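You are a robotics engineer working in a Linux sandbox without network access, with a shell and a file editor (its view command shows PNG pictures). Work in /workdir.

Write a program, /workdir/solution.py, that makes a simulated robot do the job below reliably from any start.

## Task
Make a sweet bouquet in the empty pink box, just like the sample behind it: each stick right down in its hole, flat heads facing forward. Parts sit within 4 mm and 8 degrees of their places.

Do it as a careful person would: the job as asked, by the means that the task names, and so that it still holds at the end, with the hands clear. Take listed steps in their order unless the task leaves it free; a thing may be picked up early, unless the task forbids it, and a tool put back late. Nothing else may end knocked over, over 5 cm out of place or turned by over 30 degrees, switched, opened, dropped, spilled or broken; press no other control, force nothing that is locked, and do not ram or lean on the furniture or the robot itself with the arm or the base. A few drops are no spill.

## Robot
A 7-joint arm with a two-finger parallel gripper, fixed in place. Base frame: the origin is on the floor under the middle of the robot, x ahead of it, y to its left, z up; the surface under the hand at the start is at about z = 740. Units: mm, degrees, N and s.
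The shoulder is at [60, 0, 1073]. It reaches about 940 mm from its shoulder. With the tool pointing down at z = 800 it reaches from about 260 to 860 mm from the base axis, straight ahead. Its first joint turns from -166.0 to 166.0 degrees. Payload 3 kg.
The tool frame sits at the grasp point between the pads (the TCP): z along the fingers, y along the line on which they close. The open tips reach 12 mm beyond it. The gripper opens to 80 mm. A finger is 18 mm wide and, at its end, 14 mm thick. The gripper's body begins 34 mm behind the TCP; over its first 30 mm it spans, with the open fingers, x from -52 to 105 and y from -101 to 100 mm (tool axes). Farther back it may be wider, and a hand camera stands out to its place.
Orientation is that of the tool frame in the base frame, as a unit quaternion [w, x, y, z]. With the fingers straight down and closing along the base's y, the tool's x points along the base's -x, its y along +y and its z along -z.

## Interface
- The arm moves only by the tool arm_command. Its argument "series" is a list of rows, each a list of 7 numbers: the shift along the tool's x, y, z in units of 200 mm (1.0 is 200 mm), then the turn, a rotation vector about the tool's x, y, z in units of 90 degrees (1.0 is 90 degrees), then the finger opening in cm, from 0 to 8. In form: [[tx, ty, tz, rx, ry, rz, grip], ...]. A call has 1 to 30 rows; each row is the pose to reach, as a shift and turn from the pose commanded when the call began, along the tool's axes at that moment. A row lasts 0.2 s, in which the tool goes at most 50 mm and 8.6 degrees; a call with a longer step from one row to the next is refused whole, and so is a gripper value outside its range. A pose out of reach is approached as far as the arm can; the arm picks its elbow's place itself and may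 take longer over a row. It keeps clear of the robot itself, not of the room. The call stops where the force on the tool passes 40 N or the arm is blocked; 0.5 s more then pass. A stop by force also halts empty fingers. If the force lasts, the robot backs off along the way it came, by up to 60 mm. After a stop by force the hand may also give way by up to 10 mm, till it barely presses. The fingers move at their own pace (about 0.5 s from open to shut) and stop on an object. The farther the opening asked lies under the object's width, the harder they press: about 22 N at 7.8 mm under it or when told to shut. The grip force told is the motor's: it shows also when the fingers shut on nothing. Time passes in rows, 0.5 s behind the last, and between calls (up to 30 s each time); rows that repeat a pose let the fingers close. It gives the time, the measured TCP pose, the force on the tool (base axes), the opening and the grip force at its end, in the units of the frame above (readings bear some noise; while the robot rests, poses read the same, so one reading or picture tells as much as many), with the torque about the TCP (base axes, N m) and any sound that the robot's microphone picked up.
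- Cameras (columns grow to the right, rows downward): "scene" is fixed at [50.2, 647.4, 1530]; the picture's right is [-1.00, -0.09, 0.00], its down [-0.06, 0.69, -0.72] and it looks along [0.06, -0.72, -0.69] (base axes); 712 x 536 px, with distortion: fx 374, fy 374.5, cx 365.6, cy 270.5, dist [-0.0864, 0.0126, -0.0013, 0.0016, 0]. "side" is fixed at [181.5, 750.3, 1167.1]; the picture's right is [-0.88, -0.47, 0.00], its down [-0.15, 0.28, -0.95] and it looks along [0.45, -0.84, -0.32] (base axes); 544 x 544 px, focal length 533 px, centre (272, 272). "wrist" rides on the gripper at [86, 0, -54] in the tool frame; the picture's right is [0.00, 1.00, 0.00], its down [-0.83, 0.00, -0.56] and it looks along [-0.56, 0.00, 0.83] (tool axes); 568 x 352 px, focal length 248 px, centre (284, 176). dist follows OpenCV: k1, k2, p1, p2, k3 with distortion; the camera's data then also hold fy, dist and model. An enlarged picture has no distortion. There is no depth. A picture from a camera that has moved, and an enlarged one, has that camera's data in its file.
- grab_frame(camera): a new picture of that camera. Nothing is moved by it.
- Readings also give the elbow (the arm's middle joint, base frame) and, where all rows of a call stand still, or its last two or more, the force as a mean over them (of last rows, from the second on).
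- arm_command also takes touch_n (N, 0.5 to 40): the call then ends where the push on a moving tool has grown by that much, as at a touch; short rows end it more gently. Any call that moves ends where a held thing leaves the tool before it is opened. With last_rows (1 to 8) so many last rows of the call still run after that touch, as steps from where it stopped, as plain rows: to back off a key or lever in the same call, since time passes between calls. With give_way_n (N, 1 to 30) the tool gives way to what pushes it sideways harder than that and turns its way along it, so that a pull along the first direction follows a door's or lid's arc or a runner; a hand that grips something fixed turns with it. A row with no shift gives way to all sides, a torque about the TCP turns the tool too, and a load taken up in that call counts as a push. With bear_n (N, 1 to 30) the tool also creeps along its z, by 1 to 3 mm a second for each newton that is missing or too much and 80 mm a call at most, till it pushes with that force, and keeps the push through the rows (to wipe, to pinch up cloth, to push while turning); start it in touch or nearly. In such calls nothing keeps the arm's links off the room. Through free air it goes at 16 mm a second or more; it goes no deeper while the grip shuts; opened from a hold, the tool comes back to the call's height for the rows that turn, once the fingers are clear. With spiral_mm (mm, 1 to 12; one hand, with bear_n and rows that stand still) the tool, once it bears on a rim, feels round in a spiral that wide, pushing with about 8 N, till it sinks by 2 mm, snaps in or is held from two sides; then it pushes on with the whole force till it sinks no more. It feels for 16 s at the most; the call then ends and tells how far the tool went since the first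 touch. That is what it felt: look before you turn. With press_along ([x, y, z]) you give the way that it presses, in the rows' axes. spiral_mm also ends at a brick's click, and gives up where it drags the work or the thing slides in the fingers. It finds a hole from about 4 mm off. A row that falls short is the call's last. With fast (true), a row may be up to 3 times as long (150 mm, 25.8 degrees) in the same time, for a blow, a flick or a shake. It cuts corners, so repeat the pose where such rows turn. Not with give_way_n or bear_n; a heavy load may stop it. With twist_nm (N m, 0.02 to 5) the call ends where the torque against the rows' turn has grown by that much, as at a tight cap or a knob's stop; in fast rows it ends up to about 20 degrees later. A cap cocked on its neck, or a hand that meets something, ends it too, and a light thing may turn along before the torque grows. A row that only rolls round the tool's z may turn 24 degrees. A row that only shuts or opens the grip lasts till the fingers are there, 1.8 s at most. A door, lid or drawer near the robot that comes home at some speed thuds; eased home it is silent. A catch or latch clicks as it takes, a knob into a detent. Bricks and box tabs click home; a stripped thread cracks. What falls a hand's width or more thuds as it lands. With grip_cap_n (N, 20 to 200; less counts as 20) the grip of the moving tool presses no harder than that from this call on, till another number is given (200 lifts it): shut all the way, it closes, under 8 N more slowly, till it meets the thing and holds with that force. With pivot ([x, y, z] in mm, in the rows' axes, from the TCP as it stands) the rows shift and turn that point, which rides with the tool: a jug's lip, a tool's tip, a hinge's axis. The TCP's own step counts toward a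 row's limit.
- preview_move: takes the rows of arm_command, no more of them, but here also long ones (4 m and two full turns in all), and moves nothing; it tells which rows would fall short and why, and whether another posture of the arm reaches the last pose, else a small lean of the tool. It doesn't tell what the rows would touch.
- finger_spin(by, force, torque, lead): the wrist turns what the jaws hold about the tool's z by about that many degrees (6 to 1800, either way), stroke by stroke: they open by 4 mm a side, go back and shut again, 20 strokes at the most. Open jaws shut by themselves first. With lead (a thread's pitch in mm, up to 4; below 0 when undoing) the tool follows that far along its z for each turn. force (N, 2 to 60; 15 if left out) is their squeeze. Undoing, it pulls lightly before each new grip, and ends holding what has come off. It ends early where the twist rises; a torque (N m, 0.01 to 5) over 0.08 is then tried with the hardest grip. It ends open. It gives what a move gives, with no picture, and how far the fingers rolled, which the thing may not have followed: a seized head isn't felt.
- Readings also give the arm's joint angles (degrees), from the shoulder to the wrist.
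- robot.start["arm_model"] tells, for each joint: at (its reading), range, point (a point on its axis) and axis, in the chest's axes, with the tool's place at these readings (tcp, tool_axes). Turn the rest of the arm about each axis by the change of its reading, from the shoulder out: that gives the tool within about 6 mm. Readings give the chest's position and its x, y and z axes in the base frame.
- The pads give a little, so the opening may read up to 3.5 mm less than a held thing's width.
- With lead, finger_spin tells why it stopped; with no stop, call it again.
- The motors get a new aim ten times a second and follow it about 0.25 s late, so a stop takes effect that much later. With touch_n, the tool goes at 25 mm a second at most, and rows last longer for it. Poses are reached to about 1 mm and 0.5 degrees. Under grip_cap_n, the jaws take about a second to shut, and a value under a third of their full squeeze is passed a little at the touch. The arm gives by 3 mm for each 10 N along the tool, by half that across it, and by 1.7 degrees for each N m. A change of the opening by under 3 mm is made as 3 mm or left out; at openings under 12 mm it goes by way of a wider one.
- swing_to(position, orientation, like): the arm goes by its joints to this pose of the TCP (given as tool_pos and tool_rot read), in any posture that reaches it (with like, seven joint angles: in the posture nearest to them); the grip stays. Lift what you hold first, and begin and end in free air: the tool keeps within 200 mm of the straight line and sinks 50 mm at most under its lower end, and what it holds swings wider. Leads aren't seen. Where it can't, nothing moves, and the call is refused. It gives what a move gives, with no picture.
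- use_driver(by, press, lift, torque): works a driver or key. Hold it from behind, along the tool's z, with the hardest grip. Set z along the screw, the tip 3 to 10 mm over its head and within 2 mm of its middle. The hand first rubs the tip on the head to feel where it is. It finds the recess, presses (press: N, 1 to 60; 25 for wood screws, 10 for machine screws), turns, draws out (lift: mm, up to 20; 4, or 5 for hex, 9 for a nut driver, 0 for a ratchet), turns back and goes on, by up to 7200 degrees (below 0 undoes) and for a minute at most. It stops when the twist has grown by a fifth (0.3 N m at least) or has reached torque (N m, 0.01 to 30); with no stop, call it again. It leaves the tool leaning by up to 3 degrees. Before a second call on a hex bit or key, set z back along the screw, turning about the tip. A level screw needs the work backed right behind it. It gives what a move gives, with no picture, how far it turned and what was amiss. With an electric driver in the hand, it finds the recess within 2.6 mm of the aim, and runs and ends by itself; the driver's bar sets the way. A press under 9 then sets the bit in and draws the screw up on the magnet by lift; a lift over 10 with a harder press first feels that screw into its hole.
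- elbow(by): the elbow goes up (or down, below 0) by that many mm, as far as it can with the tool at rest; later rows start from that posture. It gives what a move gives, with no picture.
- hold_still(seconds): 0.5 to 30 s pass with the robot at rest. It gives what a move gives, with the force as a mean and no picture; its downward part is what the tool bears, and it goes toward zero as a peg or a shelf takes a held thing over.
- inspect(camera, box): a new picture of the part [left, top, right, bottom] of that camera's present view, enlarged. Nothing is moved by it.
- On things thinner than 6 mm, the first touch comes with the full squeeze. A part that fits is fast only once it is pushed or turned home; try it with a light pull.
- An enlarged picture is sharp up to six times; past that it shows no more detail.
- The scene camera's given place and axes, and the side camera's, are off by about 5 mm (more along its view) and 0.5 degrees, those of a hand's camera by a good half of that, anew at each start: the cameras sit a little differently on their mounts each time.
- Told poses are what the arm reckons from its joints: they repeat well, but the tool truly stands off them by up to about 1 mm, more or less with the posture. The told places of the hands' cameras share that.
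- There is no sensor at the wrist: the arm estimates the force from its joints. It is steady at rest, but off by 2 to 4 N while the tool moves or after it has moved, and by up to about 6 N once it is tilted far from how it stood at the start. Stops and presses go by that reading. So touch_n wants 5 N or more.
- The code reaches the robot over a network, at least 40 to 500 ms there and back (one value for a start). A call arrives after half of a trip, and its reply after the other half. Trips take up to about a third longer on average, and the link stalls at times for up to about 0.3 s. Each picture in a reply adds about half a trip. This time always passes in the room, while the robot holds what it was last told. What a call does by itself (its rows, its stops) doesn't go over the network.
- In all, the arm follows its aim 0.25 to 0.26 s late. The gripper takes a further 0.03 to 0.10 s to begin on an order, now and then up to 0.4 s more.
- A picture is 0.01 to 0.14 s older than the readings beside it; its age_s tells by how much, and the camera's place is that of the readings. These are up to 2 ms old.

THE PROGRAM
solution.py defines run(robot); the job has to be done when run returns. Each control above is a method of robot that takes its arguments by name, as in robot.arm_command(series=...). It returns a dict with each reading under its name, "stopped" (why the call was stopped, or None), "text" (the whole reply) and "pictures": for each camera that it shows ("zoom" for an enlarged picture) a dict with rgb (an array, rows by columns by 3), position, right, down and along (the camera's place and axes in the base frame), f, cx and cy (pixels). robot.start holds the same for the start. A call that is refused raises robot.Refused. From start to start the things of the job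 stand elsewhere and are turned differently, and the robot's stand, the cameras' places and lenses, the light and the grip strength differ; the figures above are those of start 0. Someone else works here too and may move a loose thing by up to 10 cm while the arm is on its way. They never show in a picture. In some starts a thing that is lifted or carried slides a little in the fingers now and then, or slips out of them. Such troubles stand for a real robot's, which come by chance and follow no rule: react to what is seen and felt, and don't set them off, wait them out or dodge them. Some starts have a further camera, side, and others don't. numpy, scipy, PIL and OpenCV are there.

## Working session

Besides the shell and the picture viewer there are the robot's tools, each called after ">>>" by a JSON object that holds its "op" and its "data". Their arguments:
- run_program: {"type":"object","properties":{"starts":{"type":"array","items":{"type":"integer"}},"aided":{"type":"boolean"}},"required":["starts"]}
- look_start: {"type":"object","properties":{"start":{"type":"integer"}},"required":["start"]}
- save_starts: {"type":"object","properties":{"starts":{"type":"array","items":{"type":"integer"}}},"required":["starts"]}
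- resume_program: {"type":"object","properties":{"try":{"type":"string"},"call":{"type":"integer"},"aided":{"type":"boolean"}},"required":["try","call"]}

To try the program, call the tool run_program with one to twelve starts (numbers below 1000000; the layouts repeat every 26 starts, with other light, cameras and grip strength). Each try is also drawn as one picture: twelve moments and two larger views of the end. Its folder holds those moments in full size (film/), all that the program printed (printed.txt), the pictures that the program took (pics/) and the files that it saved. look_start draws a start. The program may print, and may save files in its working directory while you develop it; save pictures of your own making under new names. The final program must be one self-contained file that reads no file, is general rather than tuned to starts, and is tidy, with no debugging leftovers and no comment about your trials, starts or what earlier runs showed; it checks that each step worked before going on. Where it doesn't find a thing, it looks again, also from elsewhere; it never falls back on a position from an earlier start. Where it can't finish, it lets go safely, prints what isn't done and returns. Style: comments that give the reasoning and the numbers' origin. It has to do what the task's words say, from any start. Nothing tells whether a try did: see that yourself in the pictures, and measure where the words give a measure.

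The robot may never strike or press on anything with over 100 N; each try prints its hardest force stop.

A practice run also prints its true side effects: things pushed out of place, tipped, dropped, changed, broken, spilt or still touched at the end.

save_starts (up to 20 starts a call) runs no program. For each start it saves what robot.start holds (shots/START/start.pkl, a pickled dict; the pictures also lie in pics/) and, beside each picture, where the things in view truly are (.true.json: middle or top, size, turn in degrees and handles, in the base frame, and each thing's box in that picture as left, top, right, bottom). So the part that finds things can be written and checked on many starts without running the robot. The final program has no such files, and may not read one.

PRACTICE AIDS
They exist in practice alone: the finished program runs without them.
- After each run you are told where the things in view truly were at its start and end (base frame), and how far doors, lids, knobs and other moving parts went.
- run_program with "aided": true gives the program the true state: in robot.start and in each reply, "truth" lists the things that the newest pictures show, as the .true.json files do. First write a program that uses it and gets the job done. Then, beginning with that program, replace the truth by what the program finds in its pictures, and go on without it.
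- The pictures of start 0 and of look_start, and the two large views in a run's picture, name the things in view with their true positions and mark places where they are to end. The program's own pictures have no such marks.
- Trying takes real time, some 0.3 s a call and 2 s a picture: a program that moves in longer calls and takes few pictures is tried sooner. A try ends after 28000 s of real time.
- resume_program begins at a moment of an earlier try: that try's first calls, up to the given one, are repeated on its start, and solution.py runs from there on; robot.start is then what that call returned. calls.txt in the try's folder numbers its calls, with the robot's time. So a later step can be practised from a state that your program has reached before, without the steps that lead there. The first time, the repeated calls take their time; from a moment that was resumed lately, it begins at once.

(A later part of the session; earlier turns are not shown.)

```bash
cd /workdir && ls && wc -l src/*.py
```

```text
__pycache__
base.py
col.py
dev.py
ed.py
evalfit.py
exp_drag.py
exp_mn.py
exp_pre.py
exp_survey.py
exp_track.py
exp_work.py
gm.py
handview.py
he14.npy
inh2.py
inhand.py
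lib.py
lib0.py
meas1.py
meas2.py
mk.sh
mkkeys.py
mont.py
mos.py
pics
plansim.py
psall.sh
pv.py
resurvey.py
runs
rv.py
shots
solution.py
src
start0
t.py
t0.py
tab.py
v
why.py
   105 src/a_geom.py
   167 src/b_arm.py
   182 src/c_things.py
   180 src/d_view.py
   211 src/e_find.py
   285 src/f_sweets.py
   187 src/g_room.py
   361 src/h_scene.py
   567 src/i_plan.py
   314 src/j_work.py
    24 src/k_run.py
  2583 total
```

```bash
cd /workdir && cat src/f_sweets.py
```

```text
# ---------------------------------------------------------------- finding the sweets

def blind_spots(view, sweet, others, holders):
    """Where a view tells nothing of a sweet: what lies before it, and what looks like it."""
    blind = view.hidden.copy()
    middle = sweet.pose[:3, 3]
    for other in others:
        nearer = np.linalg.norm(other.pose[:3, 3] - view.eye) < np.linalg.norm(middle - view.eye)
        if other is not sweet and (nearer or alike(other.colour, sweet.colour)):
            fill_hull(blind, view.project(carry(other.pose, other.kind.head)))
    for holder in holders:
        if holder.may_hide(middle, view.eye):
            fill_hull(blind, view.project(holder.corners()))
        elif sweet.colour == "pink":
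            blind |= stripes(view, holder)
        if sweet.shade() == "ribbon" and holder.shade == "dark":
            block = np.zeros_like(blind)
            fill_hull(block, view.project(holder.corners()))
            blind |= block > widened(view.mask("pink"), 3 * view.scale(middle))
    return cv2.dilate(blind, disc(2))


def stripes(view, holder):
    """The pink sides of a bouquet box in a view."""
    block, top = np.zeros((2,) + view.hidden.shape, np.uint8)
    if holder.shade == "white":
        fill_hull(block, view.project(holder.corners()))
        fill_hull(top, view.project(holder.corners()[4:]))
    return np.uint8(block > top)


def colour_share(sweet, views, blinds=None):
    """The share of the head that shows its colour, and how many views' worth of it is seen."""
    points = carry(sweet.pose, 0.75 * sweet.kind.head)
    hits = seen = 0
    for view, blind in zip(views, blinds or [view.hidden for view in views]):
        if view.frames(sweet.pose[:3, 3], 20):
            pixels = view.project(points)
            clear = view.sample(blind, pixels, outside=1) < 0.5
            seen += clear.mean()
            hits += (clear * view.sample(view.patch(sweet.shade(), view.scale(sweet.pose[:3, 3])), pixels)).mean()
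    return hits / max(seen, 0.01), seen


def colour_around(sweet, views, blinds):
    """The share of a head's surroundings that has its colour too, as on a cloth."""
    hits = seen = 0
    for view, blind in zip(views, blinds):
        inner, outer = blind.copy(), np.zeros_like(blind)
        fill_hull(inner, view.project(carry(sweet.pose, 1.3 * sweet.kind.head)))
        fill_hull(outer, view.project(carry(sweet.pose, 2 * sweet.kind.head)))
        hits, seen = hits + view.mask(sweet.colour)[outer > inner].sum(), seen + (outer > inner).sum()
    return hits / max(seen, 1)


def head_outline(view, sweet):
    """Points of the head that make its outline in a view, and the outward normals there."""
    hulls = []
    for part in sweet.kind.parts:
        pixels = view.project(carry(sweet.pose, part))
        order = cv2.convexHull(pixels.astype(np.float32), returnPoints=False)[:, 0]
        order = np.append(order, order[0])
        sides = np.diff(pixels[order], axis=0)
        hulls.append((part[order], pixels[order[1:]], unit(sides[:, ::-1] * [1, -1]), sides))
    found = []
    for points, _, normals, sides in hulls:
        lengths = np.r_[0, np.cumsum(np.linalg.norm(sides, axis=1))]
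        along = np.linspace(0, lengths[-1], 80 // (len(hulls) + 1), endpoint=False)
        points = np.stack([np.interp(along, lengths, column) for column in points.T], 1)
        normals = normals[np.clip(np.searchsorted(lengths, along, "right") - 1, 0, len(normals) - 1)]
        beyond = view.project(carry(sweet.pose, points)) + 2 * normals
        outer = np.all([((beyond[:, None] - ends) * out).sum(-1).max(1) > 0 for _, ends, out, _ in hulls], 0)
        found.append((points[outer], normals[outer]))
    return [np.vstack(column) for column in zip(*found)]


def last_of(profiles, offsets):
    """Where profiles best fit a step from one down to nothing, and whether they do."""
    sums = np.cumsum(profiles - 0.5, axis=1)
    last = sums.argmax(1)
    return offsets[last] + (offsets[1] - offsets[0]) / 2, (sums.max(1) > 0.4) & (sums.max(1) > sums[:, -1] + 0.4)


def head_edges(view, sweet, blind, reach):
    """The sharpest steps of colour near the head's outline that have none of its colour just
    beyond them. The colour itself may end up to 3 mm sooner, where the rim is glossy."""
    points, normals = head_outline(view, sweet)
    pixels = view.project(carry(sweet.pose, points))
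    scale = view.scale(sweet.pose[:3, 3])
    band = int(2 * max(3 * scale, 2))
    own, offsets = view.across(view.patch(sweet.shade(), scale), pixels, normals, reach * scale + 1 + band / 2)
    steps = np.linalg.norm(slope(view.across(view.log, pixels, normals, offsets[-1])[0]), axis=-1)
    sums = np.cumsum(own, axis=1) / band
    within, beyond = sums[:, band:-band] - sums[:, :-2 * band], sums[:, 2 * band:] - sums[:, band:-band]
    scores = np.sqrt(steps[:, band:-band]) * (0.3 + np.minimum(within, 0.4)) * np.minimum(1.2 - beyond, 1)
    shift, strength = peaks(scores, offsets[band:-band])
    found = pixels + shift[:, None] * normals
    clear = view.sample(blind, pixels, outside=1) < 0.5
    good = clear & (strength > 0.07) & (view.sample(blind, found, outside=1) < 0.5)
    return points[good], found[good], normals[good], clear.sum()


def stick_edges(view, sweet, blind, reach):
    """Points on the stick's middle line: between two edges that face each other at the
    stick's width. The last is the tip, with its normal along the stick, if that is seen."""
    kind = sweet.kind
    end = kind.reach - (HOLE_DEPTH + 4 if sweet.holder else -reach - 5)
    heights = -np.arange(kind.neck + 3, max(end, kind.neck + 4), 1.0)
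    places = carry(sweet.pose, heights[:, None] * EZ)
    pixels, scale = view.project(places), view.scale(places)
    along = view.project(places - sweet.pose[:3, 2]) - pixels
    normals = unit(along[:, ::-1] * [1, -1])
    blue, offsets = view.across(view.log[..., 2], pixels, normals, (reach + 4) * scale.max())
    rise = slope(ndimage.uniform_filter1d(blue, 3, axis=0))
    rows, columns = np.indices(rise.shape)
    half = 2 * np.maximum(0.9 * STICK_RADIUS * scale, 1.3)[:, None]
    left, right = (ndimage.map_coordinates(rise, [rows, columns + side * half], order=1) for side in (-1, 1))
    paired = (np.abs(left - right) - np.abs(left + right)) * (np.abs(offsets) < reach * scale[:, None] + 1)
    shift, strength = peaks(ndimage.uniform_filter1d(paired, 5, axis=0), offsets)
    cover = blind.copy()
    fill_hull(cover, view.project(carry(sweet.pose, 1.1 * kind.head)))
    clear = (view.sample(cover, pixels, outside=1) < 0.5) & (np.linalg.norm(along, axis=1) > 0.3 * scale)
    body = clear & (heights > 3 - kind.reach) & (rows[:, 0] % 3 == 0)
    good = body & (strength > 0.02)
    found = [heights[good, None] * EZ, (pixels + shift[:, None] * normals)[good], normals[good]]
    near = heights < reach + 8 - kind.reach
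    if not sweet.holder and good.sum() >= 3 and clear[near].all():
        line = paired[near][:, np.abs(offsets - np.median(shift[good][-6:])) < 1.1].max(1)
        (height,), (sure,) = last_of(np.clip(line / np.median(strength[good][-6:]), 0, 1)[None], heights[near])
        if sure:
            tip = kind.tip, view.project(carry(sweet.pose, height * EZ)), unit(along[-1])
            found = [np.vstack([column] + 4 * [row]) for column, row in zip(found, tip)]
    return (*found, body.sum())


def fit_sweet(sweet, views, blinds, anchor, leeway, reaches=(6, 4, 2.5, 2)):
    """Fits a sweet to its outlines. It is expected within `leeway` (three in mm, three in
    degrees) of its present pose, along and about the axes of the frame `anchor`. Gives the
    shares of the head's outline and of the stick that are found where they should be."""
    start, x = inverse(anchor) @ sweet.pose, np.zeros(7)
    leeway = np.r_[leeway, 0.5]         # the last: by how many pixels a colour may spread
    near = list(zip(views, blinds))

    def placed(x):
        return anchor @ pose(turn(x[3:6]), x[:3]) @ start

    def misses(x, found, spread):
        place = placed(x)
        return np.concatenate([[]] + [
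            (((view.project(carry(place, points)) - pixels) * normals).sum(1) + spread) / view.scale(place[:3, 3])
            for (view, _), (points, pixels, normals, _) in zip(near, found)])

    for reach in reaches:
        heads = [head_edges(view, sweet, blind, reach) for view, blind in near]
        sticks = [stick_edges(view, sweet, blind, reach) for view, blind in near]

        def cost(x):
            """Outlines share their faults, so each point counts as if it were good to 2 mm."""
            off = np.r_[misses(x, heads, x[6]), misses(x, sticks, 0)] / (reach / 4)
            return np.r_[np.sign(off) * np.sqrt(np.log1p(off ** 2)) * reach / 8, x / leeway]

        x = least_squares(cost, x, max_nfev=15).x
        sweet.pose = placed(x)
    return [(np.abs(misses(x, found, spread)) < 1.3).sum() / max(sum(edges[3] for edges in found), 1)
            for found, spread in ((heads, x[6]), (sticks, 0))]


def stick_in_hand(view, load):
    """The grip that lays a held stick on the grey line that a view shows against wood, up to
    that line's end; None if there is no such line. A sweet turns in the pads by some 6
    degrees about their line of closing, and by 2 otherwise."""
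    kind, across = load.sweet.kind, load.taken[:3, :2]
    units = lattice(span(-3, 3, 0.06), span(-3, 3, 0.06))
    spread = np.linalg.cholesky(across.T @ np.diag([2, 6, 2]) ** 2 @ across)
    grips = pose(turn(units @ spread.T @ across.T)) @ load.taken
    prior = view.tool @ load.taken
    ray = unit(carry(prior, kind.tip) - view.eye) @ prior[:3, :3]
    line = -span(kind.neck + 4, kind.reach, 2)[:, None] * EZ
    # seen aslant, a stick ends in the rim of its chamfered tip
    places = carry(view.tool @ grips, np.r_[line, line[-1:] + TIP_RADIUS * ray[2] * unit(ray * (1, 1, 0))])
    pixels = view.project(places)
    steps, pixels, scale = np.diff(pixels, axis=1), (pixels[:, 1:] + pixels[:, :-1]) / 2, view.scale(places[:, 1:])
    aside = unit(steps.sum(1, keepdims=True))[..., ::-1] * (1, -1) * (STICK_RADIUS * scale)[..., None]
    grey = -view.tone[..., 0] - view.tone[..., 1]       # 0.5 on a stick, 0.15 at most on wood
    sides = [view.sample(grey, pixels + 0.5 * side * aside) - view.sample(grey, pixels + 1.8 * side * aside) for side in (-1, 1)]
    blind = widened(view.fingers, 4)
    fill_hull(blind, view.project(carry(prior, 1.15 * kind.head)))
    lengths = np.linalg.norm(steps, axis=-1) / scale * (1 - view.sample(blind, pixels, outside=1))
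    evidence = ((np.clip(np.minimum(*sides) / 0.3, 0, 1) - 0.35) * lengths).sum(1)
    best = np.argmax(evidence - (units ** 2).sum(1) / 8)
    end, way = pixels[best, -1], unit(steps[best].sum(0))
    beyond = end + np.outer(span(2, 5, 1), way) * scale[best, -1]
    if evidence[best] < 5 or view.sample(grey, beyond).mean() > 0.8 * np.median(view.sample(grey, pixels[best, -8:])):
        return None
    # The end is known to 1.5 mm along the line and to 0.6 mm across it. Where that says
    # little of the turn, the odds decide: most sweets stay as they were taken.
    off = (pixels[:, -1] - end) @ np.array([way / 1.5, way[::-1] * (1, -1) / 0.6]).T / scale[best, -1]
    return grips[np.argmin((off ** 2).sum(1) + 2 * np.log1p(9 * (units ** 2).sum(1)))]


def search_sample(sample, views, top, box):
    """The sample's sweets hide its top, so it is found by them: as the pose near the box
    that has the most heads over its holes, at the height of whichever kind. A head is a
    patch of its own size; a larger patch of that colour counts for nothing."""
    step, half, border = 5.0, 700.0, 28
    maps = []
    for kind in KINDS:
        cells = level_grid(box.pose[:3, 3], half, step, top + kind.reach - HOLE_DEPTH)
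        shares = [hits / (seen + 1) for hits, seen in (plan_view(views, [colour], cells) for colour in kind.colours)]
        maps.append(np.max([ndimage.gaussian_filter(share, 1.2) - ndimage.gaussian_filter(share, 7)
                            for share in shares], 0).astype(np.float32))
    inner, best = len(cells) - 2 * border, (0, None)
    for yaw in range(0, 360, 4):
        sample.pose, score = pose(turn(yaw * EZ)), 0
        for hole in range(len(sample.holes)):
            index = [border + np.rint(sample.seat(hole, kind)[:2, 3] / step).astype(int) for kind in KINDS]
            score = score + np.max([image[y:y + inner, x:x + inner] for image, (x, y) in zip(maps, index)], 0)
        if score.max() > best[0]:
            row, column = np.unravel_index(score.argmax(), score.shape)
            best = (score.max(), shifted(sample.pose, (*cells[border + row, border + column, :2], top)))
    sample.pose = best[1] if best[0] > 3 else None      # a clear head counts about 0.5


def stray_heads(views, known, holders, table):
    """Places where several views agree on a patch of colour that no known thing explains.
    Gives colours and places, the surest first."""
    found = []
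    for colour in COLOURS:
        patches = []
        for view in views:
            explained = view.hidden.copy()
            for sweet in known:
                if alike(sweet.colour, colour):
                    fill_hull(explained, view.project(carry(sweet.pose, 1.25 * sweet.kind.head)))
            for holder in holders * (colour == "pink"):
                explained |= cv2.dilate(stripes(view, holder), disc(2))
            scale = view.f / (view.eye[2] - table.z)
            patch = np.uint8(view.patch(colour, scale) > explained)
            patches.append(cv2.morphologyEx(patch, cv2.MORPH_OPEN, disc(3 * scale)))
        cores = [cv2.GaussianBlur(patch.astype(np.float32), (0, 0), 7 * view.f / (view.eye[2] - table.z))
                 for patch, view in zip(patches, views)]
        for patch, view in zip(patches, views):
            rays = view.rays(cv2.connectedComponentsWithStats(patch)[3][1:])
            for ray in rays[rays[:, 2] < -0.4]:
                places = view.eye + ((table.z + np.arange(4, 190, 2) - view.eye[2]) / ray[2])[:, None] * ray
                votes, seen = np.sum([(other.sample(core, other.project(places)), other.shows(other.project(places)))
                                      for other, core in zip(views, cores)], 0)
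                room = np.min([table.inside(places), table.pillar_distance(places) + 10,
                               REACH - np.linalg.norm(places[:, :2], axis=1)]
                              + [holder.distance(places) - 2 for holder in holders], 0)
                score = (votes - 0.2 * seen) * (room > 0)
                if score.max() > 0.7:       # two clear views give about 1.2
                    found.append((score.max(), colour, places[score.argmax()]))
    return [entry[1:] for entry in sorted(found, key=lambda entry: -entry[0])]


def stick_directions(kind, middle, views, holders, table):
    """The ways from a head's middle along which the views show a thin white line, and which
    do not lead through the table or a block's side: the best three, 10 degrees apart or more."""
    azimuth, slant = np.radians(lattice(np.arange(0, 360, 3), np.arange(-84, 45, 4))).T
    ways = np.c_[np.cos(slant) * np.cos(azimuth), np.cos(slant) * np.sin(azimuth), np.sin(slant)]
    points = middle + ways[:, None] * np.linspace(kind.neck + 6, kind.reach - 3, 12)[:, None]
    possible = points[:, -1, 2] > table.z - 5
    for holder in holders:
        possible &= (holder.distance(points).min(1) > -4) | (ways[:, 2] < -0.7)
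    ways, points, hits, seen = ways[possible], points[possible], 0, 0
    for view in views:
        if view.frames(middle, 30):
            scale = view.scale(middle)
            lines = cv2.morphologyEx(-view.tone[..., 1], cv2.MORPH_TOPHAT, disc(4 * scale + 1))
            lines = cv2.GaussianBlur(np.clip(lines * 5, 0, 1) * (1 - view.any_of(COLOURS)), (0, 0), 1.5 * scale)
            blind = view.hidden.copy()
            for holder in holders:
                if holder.may_hide(middle, view.eye):
                    fill_hull(blind, view.project(holder.corners()))
            pixels = view.project(points)
            shown = view.sample(widened(blind, 2 * scale), pixels, outside=1) < 0.5
            hits, seen = hits + shown * view.sample(lines, pixels), seen + shown
    score, found = np.sqrt(hits / (seen + 0.5) + np.zeros(points.shape[:2])).sum(1), []
    while len(found) < 3 and score.max(initial=0) > 0:
        found.append(ways[score.argmax()])
        score[angle_between(ways, found[-1]) < 10] = 0
    return found
```

```bash
cd /workdir && cat src/j_work.py src/k_run.py
```

```text
# ---------------------------------------------------------------- making the moves

TOUCH = 6.0         # N; the reading wanders by up to 4 N while the arm moves
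SEATED = (-8, 15)   # mm short of its seat that a stick in its hole may seem, if it has slid in the pads
# Where a stick's tip tries for its hole, the likeliest first: mostly along the way that it
# swings about the pads' line of closing. The countersink takes a tip that is 2.7 mm off, so
# these leave no gap.
PECKS = sorted(((4.5 * (along + aside % 2 / 2), 3.9 * aside) for along in range(-4, 5) for aside in range(-2, 3)),
               key=lambda peck: np.hypot(peck[0], 2 * peck[1]))[:25]


def log(*words):  # DEV
    print(*[np.round(w, 1) if isinstance(w, (float, np.ndarray, np.floating)) else w for w in words])  # DEV


class Worker(Surveyor):
    """Takes and places the sweets, and checks each step by eye and by touch."""

    def __init__(self, robot):
        super().__init__(robot)
        self.planner = Planner(self.arm, self.scene)
        self.focus = None       # the place of the work in hand

    def confirm(self, view, holder=None):
        """Holds a new view against the scene, and fits the block at hand anew unless its
        top is seen at under 20 degrees."""
        scene = self.scene
        for sweet in scene.sweets:
            if view.frames(sweet.pose[:3, 3], -15) and view.scale(sweet.pose[:3, 3]) > 0.8:
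                share, seen = colour_share(sweet, [view], [scene.blind(view, sweet)])
                if seen > 0.6 and share < 0.1:
                    raise Surprise(f"a {sweet} is no longer where it was", sweet.pose[:3, 3])
        if holder and angle_between(view.eye - holder.pose[:3, 3], EZ) < 70:
            before = holder.pose  # DEV
            fits = scene.refit_holder(holder, [view], known=True)
            log("   holder", fits, (holder.pose - before)[:2, 3], difference(holder.pose, before)[1])  # DEV
            if fits is False:
                raise Surprise(f"the {holder.name} is no longer where it was", holder.pose[:3, 3])

    def sight(self, sweet, holder=None):
        """Takes a picture and fits a sweet anew to it, unless it is hidden."""
        view = self.picture()
        self.confirm(view, holder)
        before = sweet.pose
        quality = self.scene.refit(sweet, [view], [self.scene.blind(view, sweet)])
        log("   sight", quality and quality * 100, (sweet.pose - before)[:3, 3], turn_of(before[:3, :3].T @ sweet.pose[:3, :3]))  # DEV
        if quality is not None and quality < 0.2:
            sweet.pose = before
            raise Surprise(f"a {sweet} is not as it should be", before[:3, 3])

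    def check_load(self, near):
        """Finds how the held sweet lies in the hand, in view of bare wood near a pose, since
        a stick hardly shows against the white box. Some grips hide the stick altogether."""
        load, obstacles = self.arm.load, self.scene.obstacles()
        if not unseen(load.sweet.kind, inverse(load.grip)[None])[0] and any(
                self.travel(tool, obstacles) for tool in backdrops(obstacles, near, load)[:9:3]):
            grip = stick_in_hand(self.picture(), load)
            load.grip = load.grip if grip is None else grip
            log("   load", grip is not None, "turn", turn_of(load.grip[:3, :3] @ load.taken[:3, :3].T), "tip", carry(load.grip, load.sweet.kind.tip) - carry(load.taken, load.sweet.kind.tip),  # DEV
                "w", self.arm.width(), "at", (self.arm.aim - near)[:3, 3].round())  # DEV

    def approach(self, tool, opening):
        """Goes to a pose with the fingers no wider than need be, and opens them there."""
        arm = self.arm
        if opening < arm.opening:
            arm.grip(opening)
        if not self.travel(tool, self.scene.obstacles()):
            self.planner.failed.append(backed(tool, -HOVER))
            raise Surprise("the hand found no way to its work")
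        if opening > arm.opening:
            arm.grip(opening)

    def pinch(self, move):
        """Looks at a sweet from close by, comes in round it and shuts the fingers on it."""
        arm, sweet = self.arm, move.sweet
        self.approach(backed(sweet.pose @ move.hold, HOVER), move.width + 2 * GAP)
        self.sight(sweet, sweet.holder)
        tool = sweet.pose @ move.hold
        arm.move(backed(tool, HOVER))
        arm.touch(tool, TOUCH + 2)
        there = difference(arm.measured(), tool)[0] < 3
        if there:
            arm.grip(0)
            off = (inverse(arm.measured()) @ tool)[:3, 3] * (1, 0, 1)       # the pads centre it between them
            arm.load = Load(sweet, shifted(inverse(move.hold), off), move.width)
        log("   shut", there, arm.width(), move.width, np.array(arm.reading["contact_force"]), (arm.measured() - tool)[:3, 3])  # DEV
        if not arm.holds():
            arm.load = None
            arm.grip(max(arm.width(), move.width) + 2 * GAP)
            arm.move(backed(arm.aim, HOVER), step=15)
            self.planner.failed.append(tool)
            sweet.seen_close = False
            raise Surprise(f"the fingers did not get a {sweet} between them")
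        self.scene.sweets.remove(sweet)

    def take(self, move):
        self.pinch(move)
        sweet = move.sweet
        sweet.holder = sweet.hole = None
        if not self.arm.move(shifted(self.arm.aim, move.out), step=15):
            raise Surprise(f"a {sweet} did not come up ({self.arm.reading['stopped']})")

    def lower(self, place, axis, force=TOUCH, past=2.5):
        """Lowers the held sweet by touch, to a little past its place; tells how far short it stays."""
        arm = self.arm
        arm.touch(shifted(place, -past * axis) @ inverse(arm.load.grip), force)
        if not arm.holds():
            raise Surprise(f"a {arm.load.sweet} slipped out of the fingers")
        short = (arm.measured() @ arm.load.grip - place)[:3, 3] @ axis
        log("   down", short, bool(arm.reading["stopped"]), np.array(arm.reading["contact_force"]))  # DEV
        return short

    def bring(self, spot):
        """Takes the held sweet to the way out of its spot."""
        arm, load = self.arm, self.arm.load
        if not self.travel(shifted(spot.pose, spot.out) @ inverse(load.grip), self.scene.obstacles()):
            self.planner.failed.append(spot.pose @ inverse(load.grip))
            raise Surprise(f"the hand found no way with a {load.sweet}")
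        if not arm.holds():
            raise Surprise(f"a {load.sweet} slipped out of the fingers", arm.aim[:3, 3])

    def peck(self, seat, axis):
        """Tries a stick in its hole, and tells how far short of its seat it stays. Only one that
        is well past the mouth gets a firmer push, as any other might fold over in the pads.
        If it stays out, or finds no bottom, it is lifted again."""
        self.arm.move(shifted(seat, (HOLE_DEPTH + 7) * axis) @ inverse(self.arm.load.grip), step=15)
        short = self.lower(seat, axis)
        if 3 < short < HOLE_DEPTH - 8:
            short = self.lower(seat, axis, force=2.5 * TOUCH)
        elif short < -2:
            short = self.lower(seat, axis, past=2 - SEATED[0])
        if not SEATED[0] < short < SEATED[1]:
            self.arm.move(shifted(self.arm.aim, (HOLE_DEPTH + 7 - min(short, HOLE_DEPTH)) * axis), step=15)
        return short

    def insert(self, spot):
        """Looks at the stick, then at the hole, and tries. A touch on the top tells how far the
        sweet has slid along its stick, so it looks and tries once more; then it pecks round about."""
        arm, load, axis = self.arm, self.arm.load, unit(spot.out)
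        in_holder = inverse(spot.holder.pose) @ spot.pose
        for count, (along, aside) in enumerate([(0, 0), *PECKS]):
            if count < 2:
                self.check_load(shifted(spot.pose, spot.out) @ inverse(load.grip))
                self.bring(spot)
                self.confirm(self.picture(), spot.holder)
                spot.pose = spot.holder.pose @ in_holder
            mouth = frame_of(axis, arm.aim[:3, 1] + 0.01 * arm.aim[:3, 0])
            short = self.peck(shifted(spot.pose, carry(mouth, (along, aside, 0))), axis)
            if short <= SEATED[0]:
                break
            if short < SEATED[1]:
                load.sweet.amiss = short > 3
                return
            if count == 0 and short > HOLE_DEPTH + 1.5:
                load.taken, load.grip = (grip @ pose(pos=(HOLE_DEPTH - short) * EZ) for grip in (load.taken, load.grip))
        self.bring(spot)
        load.unsure = True
        raise Surprise(f"a {load.sweet} did not go into its hole")

    def release(self, place, holder=None, hole=None):
        arm, sweet = self.arm, self.arm.load.sweet
        opening, arm.load = arm.load.width + 2 * GAP, None
        arm.grip(opening)
        sweet.pose, sweet.holder, sweet.hole = place, holder, hole
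        self.scene.sweets.append(sweet)
        arm.move(backed(arm.aim, HOVER), step=15)

    def put(self, spot):
        arm, load = self.arm, self.arm.load
        sweet, self.focus = load.sweet, spot.pose[:3, 3]
        self.planner.detours[str(sweet)] += spot.holder is not self.scene.box
        if spot.holder:
            self.insert(spot)
            self.release(spot.pose, spot.holder, spot.hole)
            sweet.amiss |= sweet.kind is not BALL and not on_faces(sweet.kind, inverse(load.taken))
            self.sight(sweet)
        else:
            self.bring(spot)
            if self.lower(shifted(spot.pose, -8 * EZ), EZ) > 25:
                arm.move(shifted(arm.aim, spot.out), step=15)
                raise Surprise(f"a {sweet} met something on its way down to the table")
            self.release(spot.pose)
            self.examine(sweet)

    def right(self, move):
        """Pinches a sweet in its hole, by the faces if it has any, turns it to face forward
        and presses it home."""
        sweet, spot = move.sweet, move.spot
        self.planner.rightings[spot.hole] += 1
        in_holder = inverse(spot.holder.pose) @ spot.pose
        self.pinch(move)
        seat = spot.holder.pose @ in_holder
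        self.arm.move(shifted(seat, 2 * unit(spot.out)) @ inverse(self.arm.load.grip))
        sweet.amiss = self.lower(seat, unit(spot.out), 2 * TOUCH) > 3
        self.release(seat, spot.holder, spot.hole)

    def drag(self, drag):
        """The force is held at a touch's while the hand goes along; at that the pads hold a
        head better than the table does."""
        arm, sweet = self.arm, drag.sweet
        self.planner.detours[str(sweet)] += 1
        self.approach(shifted(drag.tool, HOVER * EZ), 0)
        before = sweet.pose
        self.sight(sweet)
        tool = shifted(drag.tool, (sweet.pose - before)[:3, 3])
        arm.move(shifted(tool, HOVER * EZ))
        arm.touch(shifted(tool, -4 * EZ), TOUCH)
        landed = abs((arm.measured() - tool)[2, 3]) < 3
        log("   press", (arm.measured() - tool)[:3, 3])  # DEV
        if landed:
            down = (arm.aim[:3, :3].T @ -EZ).tolist()
            arm.follow(arm.path(arm.aim, shifted(arm.aim, drag.by), step=6), bear_n=TOUCH, press_along=down)
            arm.aim = arm.measured()
            log("   dragged", (arm.aim - tool)[:3, 3], arm.reading["stopped"], np.array(arm.reading["contact_force"]))  # DEV
            sweet.pose = pose(drag.place[:3, :3], sweet.pose[:3, 3] + (arm.aim - tool)[:3, 3] * (1, 1, 0))
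        else:
            self.planner.failed.append(tool)
        arm.move(shifted(arm.aim, HOVER * EZ), step=15)
        self.examine(sweet)

    def examine(self, sweet):
        """Looks from two sides at a sweet that has just been let go of on the table."""
        count, before = len(self.scene.sweets), sweet.pose  # DEV
        self.scene.review(sweet, self.close_views(sweet))
        log("   lies", (self.scene.sweets[-1].pose - before)[:3, 3], difference(self.scene.sweets[-1].pose, before)[1], self.scene.sweets[-1].quality * 100)  # DEV
        if str(sweet) in self.scene.lacking():
            raise Surprise(f"a {sweet} does not lie where it was left")

    def check_box(self):
        """Looks at the bouquet from above and from both sides. What is more than 3 mm too high,
        5 degrees turned or 3.7 mm off at its middle is amiss, which leaves a margin to the 4 mm
        and 8 degrees. Each stick rests against a side of its hole, so only a lean to the front or
        back can add to that."""
        scene, box = self.scene, self.scene.box
        self.focus = box.pose[:3, 3]
        views = [view for aside in (-20, 0, 20)
                 for view in self.look(carry(box.pose, 60 * EZ), 300, box.pose[:3, :3] @ turn(aside * EY) @ (0, -0.15, 1), 330)]
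        if views and scene.refit_holder(box, views, known=True) is False:
            raise Surprise("the box is no longer where it was")
        for sweet in [sweet for sweet in scene.sweets if sweet.holder is box]:
            quality = scene.refit(sweet, *scene.clear_views(sweet, views))
            if quality is not None and quality < 0.2:
                raise Surprise(f"a {sweet} is not in its place in the box")
            off = inverse(box.seat(sweet.hole, sweet.kind)) @ sweet.pose
            turned = 0 if sweet.kind is BALL else wrap(heading(off[:3, 0]), 180)
            log("   check", sweet.hole, quality and quality * 100, off[:3, 3], turned)  # DEV
            lever = (sweet.kind.reach + sweet.kind.half[2] - HOLE_DEPTH) / 2
            lean = np.hypot(off[1, 3] / (sweet.kind.reach - HOLE_DEPTH / 2), np.radians(PLAY))
            sweet.amiss = off[2, 3] > 3 or abs(turned) > 5 or lever * lean > 3.7

    def step(self, move):
        self.focus = move.sweet.pose[:3, 3]
        log(describe(move))  # DEV
        if isinstance(move, Drag):
            self.drag(move)
        elif move.sweet.holder and (move.sweet.holder, move.sweet.hole) == (move.spot.holder, move.spot.hole):
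            self.right(move)
        else:
            if not self.arm.load:
                self.take(move)
            self.put(move.spot)

    def rise(self):
        """Draws the hand straight up, or else up and inward, to where it is clear of everything."""
        arm, obstacles = self.arm, self.scene.obstacles()
        if arm.load and not arm.holds():
            arm.load = None
        stations = stations_above(arm.aim)
        return any(self.travel(tool, obstacles) for tool in stations[stations[:, 2, 3] >= 1000])

    def work(self):
        """Moves on as long as there is a move. After a surprise the scene is looked over anew,
        and the box is checked whenever a row of it is full, while the hand can still get at it."""
        scene, surprise, checked, stuck = self.scene, None, set(), False
        self.survey()
        for _ in range(100):        # a plain run takes about 25 turns
            try:
                if surprise:
                    place, surprise = surprise.place if surprise.place is not None else self.focus, None
                    self.rise()
                    self.survey(place)
                filled = {sweet.hole for sweet in scene.sweets if scene.placed(sweet)}
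                if not self.arm.load and any(set(row) <= filled and not set(row) <= checked for row in scene.box.rows()):
                    self.check_box()
                    checked = {sweet.hole for sweet in scene.sweets if scene.placed(sweet)}
                move = self.planner.next_move()
                if move:
                    stuck = False
                    self.step(move)
                elif stuck or not scene.unfilled():
                    return
                else:
                    stuck = True
                    self.planner.failed.clear()
                    self.rise()
                    self.survey()
            except Surprise as new:
                log("SURPRISE", new)  # DEV
                surprise = new

    def leave(self):
        """Lays down whatever is still in the hand, and takes the hand away."""
        arm = self.arm
        if arm.holds():
            arm.load.unsure = True
            move = self.planner.route([arm.load.sweet], [], aside=True)
            if move:
                self.put(move.spot)
        if arm.holds():         # no good place was found: straight down, till it rests on something
            arm.touch(shifted(arm.aim, (self.scene.table.z - arm.aim[2, 3]) * EZ), TOUCH)
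            self.release(arm.measured() @ arm.load.grip)
        self.rise()


def run(robot):
    worker = Worker(robot)
    try:
        worker.work()
    except (Unfinished, Surprise, robot.Refused) as reason:
        print(f"Stopped: {reason}.")
    scene = worker.scene
    for _ in range(3 if scene.table and scene.table.found else 0):
        try:
            worker.leave()
            break
        except (Surprise, robot.Refused) as reason:
            print(f"While leaving: {reason}.")
    for hole in scene.free_holes(scene.sample):
        print(f"Not done: the sample's hole {hole} could not be read.")
    for hole in scene.unfilled():
        print(f"Not done: the {scene.wanted(hole)} for hole {hole} is not in its place.")
    amiss = [sweet for sweet in scene.sweets if sweet.amiss and scene.placed(sweet)]
    for sweet in amiss:
        print(f"Not sure: the {sweet} in hole {sweet.hole} may stand too high or turned.")
    if scene.pattern and not scene.unfilled() and not amiss:
        print(f"The bouquet is made: {len(scene.pattern)} sweets stand as in the sample.")
```

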